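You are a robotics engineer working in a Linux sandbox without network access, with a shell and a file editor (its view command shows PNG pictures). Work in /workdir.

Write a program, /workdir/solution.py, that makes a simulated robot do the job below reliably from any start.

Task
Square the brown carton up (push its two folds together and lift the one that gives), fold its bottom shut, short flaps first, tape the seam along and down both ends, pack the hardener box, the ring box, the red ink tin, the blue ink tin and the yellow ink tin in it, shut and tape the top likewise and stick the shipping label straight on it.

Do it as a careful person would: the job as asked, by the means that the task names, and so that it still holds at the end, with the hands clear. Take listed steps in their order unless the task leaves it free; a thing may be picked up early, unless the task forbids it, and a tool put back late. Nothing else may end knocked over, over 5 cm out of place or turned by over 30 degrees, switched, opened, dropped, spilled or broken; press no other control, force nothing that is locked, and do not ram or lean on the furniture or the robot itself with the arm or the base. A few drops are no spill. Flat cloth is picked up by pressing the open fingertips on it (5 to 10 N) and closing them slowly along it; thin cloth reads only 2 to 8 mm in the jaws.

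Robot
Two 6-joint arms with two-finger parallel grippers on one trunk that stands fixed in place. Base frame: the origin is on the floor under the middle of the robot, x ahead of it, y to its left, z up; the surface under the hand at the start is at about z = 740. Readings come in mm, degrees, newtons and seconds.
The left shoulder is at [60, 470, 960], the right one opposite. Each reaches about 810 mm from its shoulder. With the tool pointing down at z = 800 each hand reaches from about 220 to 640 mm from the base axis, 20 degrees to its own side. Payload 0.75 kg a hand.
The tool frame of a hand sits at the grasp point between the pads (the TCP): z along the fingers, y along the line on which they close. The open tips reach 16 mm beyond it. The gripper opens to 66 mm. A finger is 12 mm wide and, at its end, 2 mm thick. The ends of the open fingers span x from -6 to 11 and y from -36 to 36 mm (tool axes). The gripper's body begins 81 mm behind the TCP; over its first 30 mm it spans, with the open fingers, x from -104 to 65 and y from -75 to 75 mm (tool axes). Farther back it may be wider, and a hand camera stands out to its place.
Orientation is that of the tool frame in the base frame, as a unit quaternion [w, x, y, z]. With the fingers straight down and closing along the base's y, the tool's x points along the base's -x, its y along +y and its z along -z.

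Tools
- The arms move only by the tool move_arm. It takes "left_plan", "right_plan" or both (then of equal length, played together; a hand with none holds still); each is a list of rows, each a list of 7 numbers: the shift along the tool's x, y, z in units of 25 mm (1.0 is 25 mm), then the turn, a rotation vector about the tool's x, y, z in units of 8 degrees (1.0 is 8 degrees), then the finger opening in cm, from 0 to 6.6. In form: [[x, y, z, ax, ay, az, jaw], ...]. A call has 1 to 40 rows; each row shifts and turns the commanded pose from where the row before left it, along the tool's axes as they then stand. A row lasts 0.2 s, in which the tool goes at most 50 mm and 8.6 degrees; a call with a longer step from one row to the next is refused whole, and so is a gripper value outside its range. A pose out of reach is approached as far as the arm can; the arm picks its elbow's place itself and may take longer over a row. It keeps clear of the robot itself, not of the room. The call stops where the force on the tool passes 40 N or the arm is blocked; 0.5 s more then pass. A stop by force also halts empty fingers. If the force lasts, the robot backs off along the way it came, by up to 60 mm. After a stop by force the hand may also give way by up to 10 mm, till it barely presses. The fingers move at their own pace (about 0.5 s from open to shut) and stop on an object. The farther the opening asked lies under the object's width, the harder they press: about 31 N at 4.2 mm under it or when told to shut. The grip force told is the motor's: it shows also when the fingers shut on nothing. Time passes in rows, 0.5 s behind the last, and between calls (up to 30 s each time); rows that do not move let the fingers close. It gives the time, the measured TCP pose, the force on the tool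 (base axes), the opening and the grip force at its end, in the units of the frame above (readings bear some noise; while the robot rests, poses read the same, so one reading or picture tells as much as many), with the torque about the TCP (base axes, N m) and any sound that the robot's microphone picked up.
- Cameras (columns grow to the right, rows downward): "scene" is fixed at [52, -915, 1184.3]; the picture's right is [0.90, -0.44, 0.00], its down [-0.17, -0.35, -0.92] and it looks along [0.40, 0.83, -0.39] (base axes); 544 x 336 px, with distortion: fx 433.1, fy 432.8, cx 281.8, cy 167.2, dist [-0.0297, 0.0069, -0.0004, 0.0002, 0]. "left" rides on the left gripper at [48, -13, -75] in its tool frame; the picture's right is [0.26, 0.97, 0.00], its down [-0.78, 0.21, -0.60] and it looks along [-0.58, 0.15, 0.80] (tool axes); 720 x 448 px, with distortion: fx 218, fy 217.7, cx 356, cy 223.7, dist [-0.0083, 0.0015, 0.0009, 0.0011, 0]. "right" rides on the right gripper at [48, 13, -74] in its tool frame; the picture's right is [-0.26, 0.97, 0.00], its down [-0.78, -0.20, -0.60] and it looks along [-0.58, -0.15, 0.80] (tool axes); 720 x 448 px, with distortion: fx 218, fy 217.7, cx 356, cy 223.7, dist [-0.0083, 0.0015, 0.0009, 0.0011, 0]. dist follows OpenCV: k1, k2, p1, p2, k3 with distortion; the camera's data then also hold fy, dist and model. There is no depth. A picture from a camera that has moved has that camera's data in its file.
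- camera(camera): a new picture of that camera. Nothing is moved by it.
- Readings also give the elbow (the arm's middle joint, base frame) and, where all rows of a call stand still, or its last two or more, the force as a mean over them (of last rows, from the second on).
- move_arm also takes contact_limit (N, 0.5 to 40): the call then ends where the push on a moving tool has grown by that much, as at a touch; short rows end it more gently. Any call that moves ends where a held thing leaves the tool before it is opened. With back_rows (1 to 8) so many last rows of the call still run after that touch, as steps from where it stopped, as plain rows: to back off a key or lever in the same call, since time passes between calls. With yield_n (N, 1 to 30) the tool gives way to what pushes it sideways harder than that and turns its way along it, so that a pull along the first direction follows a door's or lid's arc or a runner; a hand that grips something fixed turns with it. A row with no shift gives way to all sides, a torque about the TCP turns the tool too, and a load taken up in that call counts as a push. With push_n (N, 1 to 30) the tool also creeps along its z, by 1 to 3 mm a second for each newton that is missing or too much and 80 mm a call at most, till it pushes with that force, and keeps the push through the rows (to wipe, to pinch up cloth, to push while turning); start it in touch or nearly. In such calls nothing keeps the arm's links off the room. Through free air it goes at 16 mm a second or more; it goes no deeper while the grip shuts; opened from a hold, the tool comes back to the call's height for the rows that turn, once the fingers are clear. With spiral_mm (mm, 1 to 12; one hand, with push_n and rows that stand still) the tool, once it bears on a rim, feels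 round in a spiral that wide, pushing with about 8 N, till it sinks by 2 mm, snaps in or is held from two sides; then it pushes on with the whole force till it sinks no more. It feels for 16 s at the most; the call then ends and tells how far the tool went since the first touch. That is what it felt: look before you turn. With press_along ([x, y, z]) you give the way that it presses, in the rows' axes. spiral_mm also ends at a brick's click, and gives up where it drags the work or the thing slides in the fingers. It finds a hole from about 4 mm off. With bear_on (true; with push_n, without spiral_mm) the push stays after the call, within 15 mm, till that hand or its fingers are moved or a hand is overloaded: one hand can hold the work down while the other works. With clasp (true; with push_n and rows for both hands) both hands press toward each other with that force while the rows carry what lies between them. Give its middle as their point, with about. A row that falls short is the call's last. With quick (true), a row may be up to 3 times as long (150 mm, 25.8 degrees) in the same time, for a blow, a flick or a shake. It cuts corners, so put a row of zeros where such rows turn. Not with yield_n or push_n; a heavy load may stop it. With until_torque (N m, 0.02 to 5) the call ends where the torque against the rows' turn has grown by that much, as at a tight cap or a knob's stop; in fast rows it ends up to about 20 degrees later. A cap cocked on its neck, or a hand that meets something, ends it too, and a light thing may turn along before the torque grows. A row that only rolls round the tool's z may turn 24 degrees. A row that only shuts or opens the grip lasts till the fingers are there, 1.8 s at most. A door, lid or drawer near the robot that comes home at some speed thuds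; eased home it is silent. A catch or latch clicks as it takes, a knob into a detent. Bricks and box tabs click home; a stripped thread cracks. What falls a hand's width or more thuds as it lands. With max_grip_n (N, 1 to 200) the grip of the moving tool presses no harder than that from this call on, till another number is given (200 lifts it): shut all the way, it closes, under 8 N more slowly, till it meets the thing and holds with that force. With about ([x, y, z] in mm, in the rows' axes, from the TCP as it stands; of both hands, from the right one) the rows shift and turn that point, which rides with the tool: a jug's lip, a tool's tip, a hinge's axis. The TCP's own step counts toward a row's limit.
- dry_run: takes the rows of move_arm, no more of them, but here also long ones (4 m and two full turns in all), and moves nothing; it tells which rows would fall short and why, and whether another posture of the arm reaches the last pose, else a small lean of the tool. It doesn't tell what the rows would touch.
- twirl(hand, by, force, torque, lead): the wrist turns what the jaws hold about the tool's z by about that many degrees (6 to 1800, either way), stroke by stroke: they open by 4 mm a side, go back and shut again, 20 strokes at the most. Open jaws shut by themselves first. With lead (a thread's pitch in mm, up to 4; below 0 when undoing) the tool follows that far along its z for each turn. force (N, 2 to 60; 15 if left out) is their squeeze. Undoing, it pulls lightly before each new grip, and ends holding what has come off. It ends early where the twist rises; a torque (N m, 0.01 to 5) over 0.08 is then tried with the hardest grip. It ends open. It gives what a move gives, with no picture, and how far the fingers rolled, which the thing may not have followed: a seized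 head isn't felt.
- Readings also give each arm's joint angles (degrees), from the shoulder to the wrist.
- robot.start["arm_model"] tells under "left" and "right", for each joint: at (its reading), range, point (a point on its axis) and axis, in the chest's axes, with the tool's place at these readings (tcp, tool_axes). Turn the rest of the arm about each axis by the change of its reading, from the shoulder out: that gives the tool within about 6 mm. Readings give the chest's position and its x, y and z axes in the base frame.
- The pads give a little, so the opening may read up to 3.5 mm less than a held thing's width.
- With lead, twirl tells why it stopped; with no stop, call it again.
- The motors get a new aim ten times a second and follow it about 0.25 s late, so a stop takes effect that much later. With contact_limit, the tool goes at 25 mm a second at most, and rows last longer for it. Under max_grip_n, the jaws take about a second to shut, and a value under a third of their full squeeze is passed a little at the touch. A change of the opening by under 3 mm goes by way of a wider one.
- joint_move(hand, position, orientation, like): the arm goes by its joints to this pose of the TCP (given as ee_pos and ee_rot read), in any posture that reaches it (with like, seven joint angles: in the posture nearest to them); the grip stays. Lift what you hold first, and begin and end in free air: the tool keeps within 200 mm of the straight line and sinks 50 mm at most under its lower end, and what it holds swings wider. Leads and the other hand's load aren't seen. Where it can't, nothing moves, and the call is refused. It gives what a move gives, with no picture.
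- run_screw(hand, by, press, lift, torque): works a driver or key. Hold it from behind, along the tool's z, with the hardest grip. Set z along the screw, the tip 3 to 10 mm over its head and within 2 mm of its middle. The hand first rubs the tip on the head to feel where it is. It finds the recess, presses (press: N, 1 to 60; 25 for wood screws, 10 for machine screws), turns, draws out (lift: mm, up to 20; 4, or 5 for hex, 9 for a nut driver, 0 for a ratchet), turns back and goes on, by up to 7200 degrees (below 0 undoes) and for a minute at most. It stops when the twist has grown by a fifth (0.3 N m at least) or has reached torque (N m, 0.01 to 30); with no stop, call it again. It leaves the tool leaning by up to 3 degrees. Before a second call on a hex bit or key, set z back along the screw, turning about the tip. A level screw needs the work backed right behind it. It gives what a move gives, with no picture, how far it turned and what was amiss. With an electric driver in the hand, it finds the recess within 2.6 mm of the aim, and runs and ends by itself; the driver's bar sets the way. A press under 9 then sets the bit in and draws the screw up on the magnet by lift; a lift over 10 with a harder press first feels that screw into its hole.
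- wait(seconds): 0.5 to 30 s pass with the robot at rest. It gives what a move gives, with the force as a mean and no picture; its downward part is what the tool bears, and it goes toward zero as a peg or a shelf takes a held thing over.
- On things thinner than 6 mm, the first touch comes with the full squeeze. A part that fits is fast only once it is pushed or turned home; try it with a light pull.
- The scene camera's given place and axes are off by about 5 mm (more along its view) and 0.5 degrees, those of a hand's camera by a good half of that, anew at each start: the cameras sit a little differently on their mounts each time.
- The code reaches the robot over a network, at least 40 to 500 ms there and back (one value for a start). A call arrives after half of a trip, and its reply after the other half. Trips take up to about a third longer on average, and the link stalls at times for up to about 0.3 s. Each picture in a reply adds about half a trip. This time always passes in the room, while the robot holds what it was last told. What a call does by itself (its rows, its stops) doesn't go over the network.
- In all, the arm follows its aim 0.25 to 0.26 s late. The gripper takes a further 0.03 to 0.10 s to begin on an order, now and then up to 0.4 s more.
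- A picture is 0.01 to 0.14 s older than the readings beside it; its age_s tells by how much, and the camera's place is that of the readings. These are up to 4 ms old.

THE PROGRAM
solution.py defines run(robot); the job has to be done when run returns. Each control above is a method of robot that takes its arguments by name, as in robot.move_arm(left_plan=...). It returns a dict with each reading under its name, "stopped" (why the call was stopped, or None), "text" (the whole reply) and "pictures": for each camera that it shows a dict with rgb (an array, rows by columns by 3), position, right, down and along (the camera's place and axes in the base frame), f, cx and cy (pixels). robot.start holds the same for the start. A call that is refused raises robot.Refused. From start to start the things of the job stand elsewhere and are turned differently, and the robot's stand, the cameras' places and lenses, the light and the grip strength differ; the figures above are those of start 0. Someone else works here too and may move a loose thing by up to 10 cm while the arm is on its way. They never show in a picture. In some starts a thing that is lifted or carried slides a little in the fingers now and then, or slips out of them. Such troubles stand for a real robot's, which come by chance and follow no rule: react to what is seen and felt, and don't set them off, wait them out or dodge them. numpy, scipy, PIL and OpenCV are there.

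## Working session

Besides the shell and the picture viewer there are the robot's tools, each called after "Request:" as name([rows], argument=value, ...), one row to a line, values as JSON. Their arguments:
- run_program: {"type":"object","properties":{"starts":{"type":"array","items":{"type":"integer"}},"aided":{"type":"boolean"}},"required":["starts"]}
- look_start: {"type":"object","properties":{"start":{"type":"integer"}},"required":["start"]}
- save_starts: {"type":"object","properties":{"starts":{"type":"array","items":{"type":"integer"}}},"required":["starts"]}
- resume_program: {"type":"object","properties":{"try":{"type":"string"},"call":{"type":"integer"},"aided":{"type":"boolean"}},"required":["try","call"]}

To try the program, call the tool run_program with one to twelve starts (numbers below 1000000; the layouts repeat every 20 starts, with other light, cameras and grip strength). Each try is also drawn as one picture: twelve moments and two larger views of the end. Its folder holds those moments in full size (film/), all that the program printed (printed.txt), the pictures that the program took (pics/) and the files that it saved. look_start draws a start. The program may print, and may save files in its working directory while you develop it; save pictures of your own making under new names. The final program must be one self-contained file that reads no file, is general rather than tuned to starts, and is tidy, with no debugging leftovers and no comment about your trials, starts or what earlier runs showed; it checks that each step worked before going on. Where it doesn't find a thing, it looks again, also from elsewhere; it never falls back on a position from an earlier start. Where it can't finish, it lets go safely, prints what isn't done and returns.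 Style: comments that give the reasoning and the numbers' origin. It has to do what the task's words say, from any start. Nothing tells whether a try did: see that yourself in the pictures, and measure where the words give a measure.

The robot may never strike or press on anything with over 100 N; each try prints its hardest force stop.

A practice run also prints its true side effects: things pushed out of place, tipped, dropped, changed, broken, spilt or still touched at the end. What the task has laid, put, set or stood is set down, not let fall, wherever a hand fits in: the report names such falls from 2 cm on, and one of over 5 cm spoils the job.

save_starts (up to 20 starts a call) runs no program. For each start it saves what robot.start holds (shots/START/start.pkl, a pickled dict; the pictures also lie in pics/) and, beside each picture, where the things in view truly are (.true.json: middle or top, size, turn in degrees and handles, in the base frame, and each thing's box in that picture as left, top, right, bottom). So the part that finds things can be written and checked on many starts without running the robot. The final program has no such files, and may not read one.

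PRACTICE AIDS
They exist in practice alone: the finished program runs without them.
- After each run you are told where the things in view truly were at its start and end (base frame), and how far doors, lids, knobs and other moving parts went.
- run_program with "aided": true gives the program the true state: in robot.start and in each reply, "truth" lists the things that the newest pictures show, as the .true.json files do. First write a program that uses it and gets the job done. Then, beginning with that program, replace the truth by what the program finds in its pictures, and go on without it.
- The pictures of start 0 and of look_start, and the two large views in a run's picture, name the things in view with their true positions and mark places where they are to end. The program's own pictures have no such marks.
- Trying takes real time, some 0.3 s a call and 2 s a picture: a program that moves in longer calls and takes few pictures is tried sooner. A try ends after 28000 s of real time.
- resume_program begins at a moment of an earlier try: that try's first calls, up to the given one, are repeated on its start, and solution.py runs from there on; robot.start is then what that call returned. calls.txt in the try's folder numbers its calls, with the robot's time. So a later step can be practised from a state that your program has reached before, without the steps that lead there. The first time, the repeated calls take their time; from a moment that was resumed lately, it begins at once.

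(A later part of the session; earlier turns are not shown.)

```bash
cd /workdir && ls && wc -l src/*.py
```

```text
__pycache__
build.sh
exp
final.sh
old
pics
runs
shots
solution.py
src
start0
tmp
tools
   175 src/a_geom.py
   275 src/b_robot.py
   122 src/c_view.py
   211 src/d_room.py
   139 src/dev.py
    77 src/e_carton.py
   183 src/f_fit.py
   106 src/g_things.py
   236 src/h_survey.py
   180 src/i_items.py
   144 src/j_square.py
   126 src/k_turn.py
   115 src/l_flaps.py
   222 src/m_tape.py
   140 src/n_pack.py
   152 src/o_label.py
    91 src/p_job.py
  2694 total
```

```bash
cd /workdir && cat src/m_tape.py
```

```text
# ----------------------------------------------------------------------------------------------
# Taping. The right hand runs the gun up the +x end wall, along the seam and down the other end.
# ----------------------------------------------------------------------------------------------

ROLLER, ROLLER_RADIUS = vec(0, 0, 31), 12.0
GUN_WEIGHT = vec(-120, 45, 29)              # where its 4 N act
# The tool in the gun's frame, taken as flat as the table allows. Lifted, the gun then swings in
# the jaws by up to 20 degrees, at which its handle bears on the hand.
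GUN_TAKEN = Pose((-203, 33.5, 22), axes(X * sin(38) - Z * cos(38), X))
GUN_SWUNG = [GUN_TAKEN.turned(rot_y(-swing), GUN_TAKEN @ (12 * Z)) for swing in (2, 11, 20)]
GUN_BALLS = np.array([(0, 0, 15, 14), (0, 0, 43, 14), (-35, 15, 19, 25), (-105.5, 59, 29, 60)]
                     + [(x, 34, 29, 20) for x in (-185, -215, -245, -278)], float)
HUB, ROLL = drum(-105.5, 59, 36.5, [55.3]), drum(-105.5, 59, 54.6, [7, 55.5])
# The handle with its rounded edges, and the part of it that lies ahead of the hand's camera.
HANDLE, HANDLE_FRONT = (np.vstack([corner + 4 * SPHERE for corner in slab((end, -166), (26.6, 40.4), (18.4, 40))])
                        for end in (-288, -250))
TAIL = 66.0                                 # how far the tape goes down each end
STEEP, UPRIGHT, TRAILING = 94.0, 78.0, 37.0  # the handle's elevation at the first end, on top and at the other end
SIDE_X, TOP_Z = HALF_LENGTH + ROLLER_RADIUS, HALF_HEIGHT + ROLLER_RADIUS


def gun_at(carton, x, z, elevation):
    """The gun with its roller's middle over the seam, its handle raised on the leading side."""
    return carton.pose @ touching(vec(x, 0, z), axes(-Y, X * cos(elevation) - Z * sin(elevation)), ROLLER)


def across_seam(carton, height):
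    """The open fingers, one on each long flap, near the end that is taped last."""
    return carton.pose @ touching(vec(-70, 0, HALF_HEIGHT + height), attitude(33, 180, 180), TOE)


def beside_seam(carton, height):
    return carton.pose @ touching(vec(-20, 60, HALF_HEIGHT + height), attitude(33, 90, 270), HEEL)


def gun_balls(grip):
    return np.column_stack([grip.inv() @ GUN_BALLS[:, :3], GUN_BALLS[:, 3]])


def taping_room(bench, carton, grip):
    rig, blocks, low = bench.rig, bench.blocks(bench.carton, bench.gun), HALF_HEIGHT - TAIL
    stroke = [(SIDE_X + 30, low, STEEP), (SIDE_X + 5, TOP_Z + 15, STEEP - 8), (0, TOP_Z, UPRIGHT), (-100, TOP_Z, 70),
              (-SIDE_X - 8, TOP_Z, TRAILING), (-SIDE_X - 8, low + 8, TRAILING), (-SIDE_X - 25, low, 80)]
    room, q = ease(rig.right, [gun_at(carton, *spot) @ grip for spot in stroke], blocks, 22, gun_balls(grip))
    return min(room, ease(rig.left, [across_seam(carton, 70), across_seam(carton, 0), beside_seam(carton, 30)], blocks)[0]), q


def taping_place(bench, carton):
    """Once its bottom is shut, the carton is also to be labelled there."""
    options = []
    for place in product(range(325, 410, 15), range(-120, -55, 15), (-22, -28, -34, -40)):
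        carton = carton.at(*place)
        room = min(footing(bench, carton), pinch_plan(bench, [carton])[0] + 5,
                   *(taping_room(bench, carton, grip)[0] for grip in GUN_SWUNG[::2]))
        options.append((room - np.linalg.norm(place - vec(365, -85, -26)) / 15, vec(*place)))
    if carton.lower[0]:
        options = [(min(room, label_plan(bench, carton.but(upper=[90] * 4).at(*place))[0]) + room / 20, place)
                   for room, place in options if room > -5]
    return best(options, "tape the carton", -5)[0]


def holds_gun(arm):
    return 15 < arm.width < 34


def sight_gun(bench, cameras=(), guesses=None):
    """Find where the gun sits in the jaws and, with other cameras, where the loaded hand is."""
    rig, arm, options = bench.rig, bench.rig.right, []
    if not holds_gun(arm):
        raise Slipped(bench.gun)
    own, others = rig.look("right"), [rig.look(camera) for camera in cameras]
    own.free[:] = 1
    for guess in guesses or [bench.gun_grip]:
        def in_hand(numbers):
            return Pose(numbers[:3], from_rotvec(numbers[3:6])) @ guess.inv()

        def parts(numbers):
            read = own.tool @ in_hand(numbers)
            true = read.moved(numbers[6:])
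            return [([own], "red", [read @ HUB, read @ HANDLE_FRONT]), (others[:1], "red", [true @ HUB, true @ HANDLE]),
                    (others[1:], "red", [true @ HANDLE]), (others[1:], "tape", [true @ ROLL])]

        numbers, agreement = fit(parts, np.r_[np.zeros(6), bench.gun_shift], [8, 2, 8, 3, 6, 3, 5, 5, 5],
                                 bench.carton.but(upper=[90] * 4).blocks, reaches=(14, 9, 5, 3))
        options.append((agreement, in_hand(numbers).inv(), numbers[6:]))
    agreement, grip, shift = roomiest(options)
    note("gun in hand", (agreement, grip.p, atan2(grip.R[0, 2], -grip.R[2, 2]), grip.inv() @ ROLLER, shift))
    if agreement < 0.5 and not guesses:
        return sight_gun(bench, cameras, GUN_SWUNG)
    bench.gun_grip, bench.gun_shift, arm.held = grip, shift, gun_balls(grip)
    arm.touch_point, arm.load_point = grip.inv() @ ROLLER, grip.inv() @ GUN_WEIGHT


def take_gun(bench):
    rig, arm, gun = bench.rig, bench.rig.right, bench.gun
    for _ in range(5):
        arm.jaw = 50
        travel(rig, bench.blocks(), right=(gun.pose @ GUN_TAKEN).moved(90 * Z))
        if not bench.stayed(gun, [rig.look("right"), rig.look("scene")]):
            continue
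        bench.gun_home = bench.gun_home or gun.pose
        grasp = gun.pose @ GUN_TAKEN
        for height in (35, 0):
            rig.move(right=grasp.moved(height * Z), step=12)
            rig.settle(arm)
        rig.grip(arm, 0, max_grip_n=200)
        if holds_gun(arm):
            arm.load, arm.load_point = 4.0, GUN_TAKEN.inv() @ GUN_WEIGHT
            rig.move(right=grasp.moved(80 * Z), step=10)
            rig.move(right=grasp.moved(120 * Z))
            if holds_gun(arm):
                return sight_gun(bench, guesses=GUN_SWUNG)
        arm.load = 0.0
        rig.grip(arm, OPEN)
        rig.move(right=grasp.moved(120 * Z))
    raise Trouble("the tape gun could not be picked up")


def put_gun_back(bench):
    """Its head meets the table first, and it swings back in the jaws as the hand goes on down."""
    rig, arm, gun = bench.rig, bench.rig.right, bench.gun
    gun.pose = bench.gun_home
    grasp = gun.pose @ GUN_TAKEN
    travel(rig, bench.blocks(gun), right=grasp.moved(115 * Z))
    if not holds_gun(arm):
        raise Slipped(gun)
    rig.settle(arm)
    rig.move(right=grasp.moved(60 * Z), step=8)
    arm.load, arm.held, arm.touch_point = 0.0, None, TIP * Z
    rig.move(right=[grasp.moved(10 * Z), Press(grasp, -3 * Z)], step=8)
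    tell("gun down")
    rig.grip(arm, 50)
    rig.move(right=arm.pose.moved(90 * Z), step=15)
    bench.stayed(gun, [rig.look("right"), rig.look("scene")])


def hold_down(rig, pose, heights):
    """The left hand comes down on pose(height), harder and harder."""
    rig.work(left=[Press(pose(height), -push * Z) for height, push in heights])


def tape_seam(bench):
    """The tape sticks only where the roller presses it with over 3 N, and is then heard ripping
    off the roll. The roller would catch on the flaps' cut ends, so it goes round both edges in the
    air, which draws the tape tight over them. Gives whether tape was heard on both end walls."""
    rig, carton, left, right = bench.rig, bench.carton, bench.rig.left, bench.rig.right
    low, inner = HALF_HEIGHT - TAIL, HALF_LENGTH - 12

    def roll(*spots, step=6):
        rig.heard = ""
        stopped = rig.move(right=[Press(gun_at(carton, x, z, elevation).moved(-bench.gun_shift) @ bench.gun_grip,
                                        carton.pose.R @ (push + 0 * X)) for x, z, elevation, push in spots], step=step, turn=3)
        heard = rig.heard
        tell(str(np.round(spots[-1][:3])))
        if not holds_gun(right):
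            raise Slipped(bench.gun)
        if stopped:
            raise Trouble(f"the tape gun was stopped ({stopped})")
        return heard

    def along_wall(end, start, finish):
        # Pushed sideways, the gun gives in the jaws by about 20 mm at the roller.
        for push in (6, 8, 10):
            roll((end * (SIDE_X + 7), *start, 0))
            rig.settle(right)
            pressed = end * (SIDE_X - 20)
            rips = roll((pressed, *start, -end * push * X)).count("rip")
            rips += roll((pressed, *finish, -end * push * X), step=3.2).count("rip")
            roll((end * (SIDE_X + 2), *finish, 0))
            if rips >= 2:
                return True
        return False

    left.jaw = OPEN
    q = taping_room(bench, carton, bench.gun_grip)[1]
    travel(rig, bench.blocks(bench.gun), left=across_seam(carton, 85), right=q - right.error(q))
    if not bench.carton_stayed():
        return False
    rig.move(left=across_seam(carton, 68), step=9)
    rig.settle(left, within=1, tries=3)
    hold_down(rig, lambda height: across_seam(carton, height), ((50, 0), (35, 2), (18, 7), (0, 15)))
    sight_gun(bench, ("scene", "left"))
    first = along_wall(1, (low, STEEP), (HALF_HEIGHT - 10, STEEP - 4))
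    roll((SIDE_X + 2, TOP_Z + 10, STEEP - 8, 0), (inner, TOP_Z + 10, UPRIGHT, 0))
    sight_gun(bench, ("scene", "left"))
    roll((inner, TOP_Z + 6, UPRIGHT, 0))
    rig.settle(right)
    roll((inner, TOP_Z, UPRIGHT, -10 * Z), (15, TOP_Z, UPRIGHT, -10 * Z))
    # The roller and the tape now keep the flaps shut, while the left hand makes way.
    rig.move(left=[across_seam(carton, 0), across_seam(carton, 25), beside_seam(carton, 25)], step=15)
    hold_down(rig, lambda height: beside_seam(carton, height), ((10, 0), (0, 15)))
    sight_gun(bench)
    roll((-inner - 6, TOP_Z, 66, -10 * Z))
    roll((-inner - 6, TOP_Z + 6, 66, 0), (-SIDE_X - 8, TOP_Z + 2, TRAILING, 0))
    sight_gun(bench, ("scene",))
    last = along_wall(-1, (HALF_HEIGHT - 6, TRAILING), (low + 8, TRAILING))
    # Tipped up and drawn away, the gun parts the tape.
    roll((-SIDE_X - 30, low, 65, 0), (-SIDE_X - 70, HALF_HEIGHT, 80, 0), (-SIDE_X - 60, TOP_Z + 55, 80, 0), step=10)
    rig.move(left=[beside_seam(carton, 0), beside_seam(carton, 60)], step=15)
    bench.carton = carton.but(upper=[90] * 4)
    return first and last


def tape_shown(bench):
    """Whether tape shows along the seam, and whether it does 45 mm down both ends. It is much
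    redder against blue than the card beside it. Glare may hide it in one view."""
    views = bench.views_round(bench.carton.pose.p, (25, 75), 52, 350)
    carton = bench.sight_standing((1, 1, 15, 15), views)
    along, across = np.meshgrid(np.arange(-158, 159, 4.0), np.arange(-48, 49, 4.0))
    down = np.maximum(np.abs(along) - HALF_LENGTH, 0)
    points = carton.pose @ np.stack([np.clip(along, -HALF_LENGTH, HALF_LENGTH), across, HALF_HEIGHT - down], -1)
    body = block(carton.pose, *[(1 - half, half - 1) for half in (HALF_LENGTH, HALF_WIDTH, HALF_HEIGHT)])
    contrast, off = np.zeros(along.shape[1]), np.abs(across[:, 0])
    for view in views:
        colours = sample(np.float32(view.rgb), view.project(points)) + 1
        warmth = np.log(colours[..., 0] / colours[..., 2]) * ~hidden(view.pose.p, points, [body])
        contrast = np.maximum(contrast, np.median(warmth[off < 13], axis=0) - np.median(warmth[off > 33], axis=0))
    last, seam, first = np.split(contrast > 0.25, [11, -11])
    note("seam", (last.mean(), seam.mean(), first.mean(), np.r_[contrast[:11], contrast[-11:]] * 10))
    return min(carton.upper[2:]) > 84 and seam.mean() > 0.92, min(first.mean(), last.mean()) > 0.8
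```

```bash
cd /workdir && cat src/d_room.py src/p_job.py
```

```text
# ----------------------------------------------------------------------------------------------
# Clearance: the arms are sets of balls, everything else a set of blocks.
# ----------------------------------------------------------------------------------------------

def block(frame, x, y, z):
    """A block from its extents along a frame's axes, as (pose of its middle, half sizes)."""
    low, high = np.sort(np.array([x, y, z], float), axis=1).T
    return frame @ Pose((low + high) / 2), (high - low) / 2


TABLE_BLOCK = block(Pose(), (0, 1500), (-1500, 1500), (TABLE - 300, TABLE))
STAND_BLOCK = block(Pose(), (-300, 170), (-700, 700), (500, 833))


def hand_balls(side, opening):
    """x, y, z and radius in the tool frame, measured in pictures of one hand by the other.
    The first FINGER_BALLS of them are the fingers."""
    balls = []
    for z, half_width, r in ((12, 7, 2.5), (3, 10, 4), (-10, 14, 6.5), (-28, 20, 10), (-52, 27, 14)):
        balls += [(a * (half_width - r), b * (opening / 2 + r), z, r) for a in (-1, 1) for b in (-1, 1)]
    balls += [(x, y, -86, 14) for x in (-7, 7) for y in np.linspace(-65, 65, 9)]
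    balls += [(x, y, z, 16) for x, z in ((-99, -111), (-104, -119), (-76, -122), (-78, -129)) for y in (-11, 11)]
    balls += [(-52, 0, -125, 16), (-12, 0, -115, 33), (30, 0, -90, 12), (52, 13 * MIRROR[side], -82, 14),
              (0, 0, -160, 38), (0, 0, -HAND, 40)]
    return np.array(balls, float)


FINGER_BALLS = 20


def arm_balls(side, q, opening, held=None):
    """The balls of the hand, of what it holds and of the two links, in the base frame."""
    tool, points, _ = chain(side, q)
    balls = hand_balls(side, opening)
    if held is not None:
        balls = np.vstack([balls, held])
    links = np.vstack([np.linspace(points[3], points[2], 7)[1:], np.linspace(points[2], points[1], 6)[1:4]])
    return np.vstack([np.column_stack([tool @ balls[:, :3], balls[:, 3]]),
                      np.column_stack([links, np.full(len(links), 40.0)])])


def gap_to_blocks(balls, blocks):
    if not blocks:
        return np.inf
    middles = np.array([pose.p for pose, _ in blocks])
    turns = np.array([pose.R for pose, _ in blocks])
    halves = np.array([half for _, half in blocks])
    beyond = np.abs((balls[None, :, :3] - middles[:, None]) @ turns) - halves[:, None]
    distance = np.linalg.norm(np.maximum(beyond, 0), axis=2) + np.minimum(beyond.max(2), 0)
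    return (distance - balls[:, 3]).min()


LATTICE = np.array(list(product((-1, 0, 1), repeat=3)), float)


def gap_of_blocks(blocks, others):
    """Between two sets of blocks, judged at the corners and at the middles of edges and faces."""
    def specks(these):
        return np.pad(np.vstack([pose @ (LATTICE * half) for pose, half in these]), ((0, 0), (0, 1)))

    return min(gap_to_blocks(specks(blocks), others), gap_to_blocks(specks(others), blocks))


def gap_between(balls, others):
    distance = np.linalg.norm(balls[:, None, :3] - others[None, :, :3], axis=2)
    return (distance - balls[:, None, 3] - others[None, :, 3]).min()


def ease(arm, poses, blocks, opening=OPEN, held=None, touched=(), others=None, near=None):
    """How freely an arm passes through tool poses: the least of its gaps (mm) and joint margins
    (degrees), with the joint angles at the first pose. The fingers may meet the `touched` blocks.
    Of the two wrist postures it takes the better, or the one nearest to `near`."""
    first = inverse(arm.side, poses[0], near)
    flipped = np.r_[first[:3], wrap(first[3] + 180), -first[4], wrap(first[5] + 180)]
    best = None
    for start in ([first, flipped] if near is None else [first]):
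        track = [start]
        for pose in poses[1:]:
            q = inverse(arm.side, pose, track[-1])
            track.append(track[-1] + wrap(q - track[-1]))
        # With the wrist straight, its two rolls line up and must spin to follow a small turn.
        margin = min(min(joint_margin(q - arm.offsets) - 4, abs(q[4])) for q in track)
        if best is None or margin > best[0] + 10 or margin > best[0] < 10:
            best = margin, track
    room, track = best
    for q in track:
        if room < -30:
            break
        balls = arm_balls(arm.side, q, opening, held)
        room = min(room, gap_to_blocks(balls, [STAND_BLOCK, *blocks]),
                   gap_to_blocks(balls[FINGER_BALLS:], [TABLE_BLOCK, *touched]))
        if others is not None:
            room = min(room, gap_between(balls, others) - 10)
    return room, track[0]


# About how far the hand's farthest part goes (mm) for each degree of each joint.
SWEEP = vec(10, 10, 8, 3.5, 3.8, 2)


def route(start, end, gap, wanted=25.0):
    """Joint angles (one row for each arm) to pass on the way from start to end so that gap(q)
    stays over `wanted`; near the two ends it may be as small as it is there. Two trees of free
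    moves grow till they meet."""
    ends = [(q, gap(q) - 2) for q in (start, end)]
    if gap(end) < 0:
        raise Trouble("an arm has no room where it should go")

    def apart(a, b):
        return np.linalg.norm((a - b) * SWEEP, axis=-1).max(-1)

    def clear(q):
        return gap(q) >= min(wanted, *(there + 0.1 * apart(q, at) for at, there in ends))

    def reach(a, b):
        last = a
        for q in np.linspace(a, b, int(apart(a, b) / 15) + 2)[1:]:
            if not clear(q):
                return last, False
            last = q
        return b, True

    if reach(start, end)[1]:
        return [end]
    chance = np.random.default_rng(0)
    trees = [[start]], [[end]]
    for k in range(1500):
        spread = min(10 + k / 3, 90)
        low = np.clip(np.minimum(start, end) - spread, JOINT_MIN + 12, JOINT_MAX - 6)
        high = np.clip(np.maximum(start, end) + spread, JOINT_MIN + 12, JOINT_MAX - 6)
        aim = chance.uniform(low, high)
        for tree in (trees[k % 2], trees[1 - k % 2]):
            branch = tree[np.argmin(apart(np.array([branch[-1] for branch in tree]), aim))]
            aim, met = reach(branch[-1], aim)
            tree.append(branch + [aim])
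        if met:
            rest, way = trees[0][-1][1:] + trees[1][-1][-2::-1], [start]
            while rest:
                skip = next((i for i in range(len(rest) - 1, 0, -1) if reach(way[-1], rest[i])[1]), 0)
                way.append(rest[skip])
                rest = rest[skip + 1:]
            return way[1:]
    raise Trouble("an arm finds no free way")


def balls_of(arm, q=None):
    q = arm.q if q is None else q
    return arm_balls(arm.side, q + arm.offsets, max(arm.jaw, arm.width), arm.held)


def travel(rig, blocks, **ends):
    """Take one or both arms through free air to poses or to joint angles."""
    arms = [rig.arms[side] for side in ends]
    end = np.array([arm.joints_for(e) if isinstance(e, Pose) else e for arm, e in zip(arms, ends.values())])
    resting = [balls_of(arm) for arm in rig.arms.values() if arm not in arms]
    blocks = [TABLE_BLOCK, STAND_BLOCK, *blocks]

    def gap(joints):
        moving = [balls_of(arm, q) for arm, q in zip(arms, joints)]
        return min(gap_to_blocks(np.vstack(moving), blocks), gap_between(*moving, *resting) - 10)

    def follow(way):
        stopped = rig.move(**{side: [joints[k] for joints in way] for k, side in enumerate(ends)})
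        if stopped:
            raise Trouble(f"an arm was stopped on its way ({stopped})")

    now, way = np.array([arm.goal_q for arm in arms]), []
    for then in route(now, end, gap):
        # Rows cannot take a wrist through straight, so that bit is gone by the joints.
        bend = then[:, 4] - now[:, 4] + 1e-9
        straight, done = -now[:, 4] / bend, np.zeros((len(arms), 1))
        for k in np.argsort(straight):
            if 0 < straight[k] < 1:
                done = np.maximum(done, straight[k] - 7 / abs(bend[k]))
                follow([*way, now + done * (then - now)])
                done[k], way = min(straight[k] + 7 / abs(bend[k]), 1), []
                rig.by_joints(arms[k], (now + done * (then - now))[k])
        now, way = then, [*way, then]
    follow(way)


def attitude(lean, azimuth, spin):
    """The tool pointing down, its x turned to the heading `spin`, then leaned so that its body
    goes toward the heading `azimuth`."""
    return rot(heading(azimuth + 90), lean) @ axes(-Z, heading(spin))


def homeward(arm, point):
    """The heading from a point to an arm's shoulder."""
    return atan2(*(SHOULDER[arm.side] - point)[1::-1])


def touching(point, R, contact=TIP * Z):
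    """The tool pose of orientation R that brings the tool's point `contact` to a place."""
    return Pose(point - R @ contact, R)


def roomiest(options):
    """Of options that each begin with their room."""
    return max(options, key=lambda option: option[0], default=(-np.inf,))


def best(options, what, least=0.0):
    """What follows the room in the roomiest option."""
    choice = roomiest(options)
    note(what, choice)
    if choice[0] < least:
        raise Trouble(f"there is no room to {what}")
    return choice[1:]


# ----------------------------------------------------------------------------------------------
# The job
# ----------------------------------------------------------------------------------------------

def shut_short_flaps(bench):
    """If the second pinch feels wrong too, the long flaps will show whether the short ones are in."""
    for _ in range(3):
        if fold_short_flaps(bench, taping_place(bench, bench.carton)) and min(bench.carton.upper[:2]) > 70:
            return


def shut_long_flaps(bench):
    """From 36 degrees on, the open fingers can span both flaps and hold them down."""
    for _ in range(3):
        if min(bench.carton.upper[2:]) > 37:
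            return
        bend_long_flaps(bench, 89)
    if min(bench.carton.upper[2:]) < 34:
        raise Trouble("the long flaps do not shut")


def tape_end(bench):
    """The first strip counts if its two tails were both heard and seen, a later one if either."""
    for strip in range(3):
        if taping_room(bench, bench.carton, GUN_SWUNG[1])[0] < -2:
            move_carton(bench, taping_place(bench, bench.carton))
        shut_long_flaps(bench)
        take_gun(bench)
        heard = tape_seam(bench)
        put_gun_back(bench)
        holding, seen = tape_shown(bench)
        if holding and (heard or seen if strip else heard and seen):
            return
    raise Trouble("the tape does not hold the seam")


def let_go(bench):
    """After trouble: ease off, draw both hands up, and set down what they still hold."""
    rig = bench.rig
    for arm in rig.arms.values():
        arm.bias = np.zeros(6)
        if arm.held is None:
            arm.jaw = min(arm.width + 20, OPEN)
        with suppress(Trouble):
            rig.move(**{arm.side: arm.pose}, step=8)
            for _ in range(4):
                if gap_to_blocks(balls_of(arm), [TABLE_BLOCK, *bench.blocks(bench.gun)]) < 25:
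                    rig.move(**{arm.side: arm.goal.ahead(-12).moved(30 * Z)}, step=10)
    with suppress(Trouble):
        if bench.in_hand and not lost(bench):
            put_aside(bench)
    with suppress(Trouble):
        if rig.right.load and not holds_gun(rig.right):
            rig.right.load, rig.right.held, rig.right.touch_point = 0.0, None, TIP * Z
            bench.gun.pose = on_table(*rig.right.pose.p[:2], 0)
            bench.find(bench.gun)
            take_gun(bench)
        if rig.right.load:
            put_gun_back(bench)


STEPS = [("finding the things", Bench.survey), ("making room", clear_space), ("squaring the carton up", square_up),
         ("turning its bottom up", stand_on_end), ("folding the bottom's short flaps", shut_short_flaps),
         ("folding its long flaps", shut_long_flaps), ("taping the bottom", tape_end),
         ("turning the carton upright", turn_upright), ("opening it wide", flare), ("packing the five items", pack),
         ("folding the top's short flaps", shut_short_flaps), ("folding its long flaps", shut_long_flaps),
         ("taping the top", tape_end), ("sticking the label on", stick_label)]


def done(bench, step):
    """Each step goes on from where things stand, so after trouble it can be tried again."""
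    for _ in range(3):
        try:
            step(bench)
            return True
        except Trouble as trouble:
            print(f"Trouble: {trouble}.")
            trace()
            let_go(bench)
    return False


def run(robot):
    bench = Bench(Rig(robot))
    for k, (_, step) in enumerate(STEPS):
        if not done(bench, step):
            print("Not done: " + ", ".join(name for name, _ in STEPS[k:]) + ".")
            return
    print("The carton is packed, taped at bottom and top, and labelled.")
```

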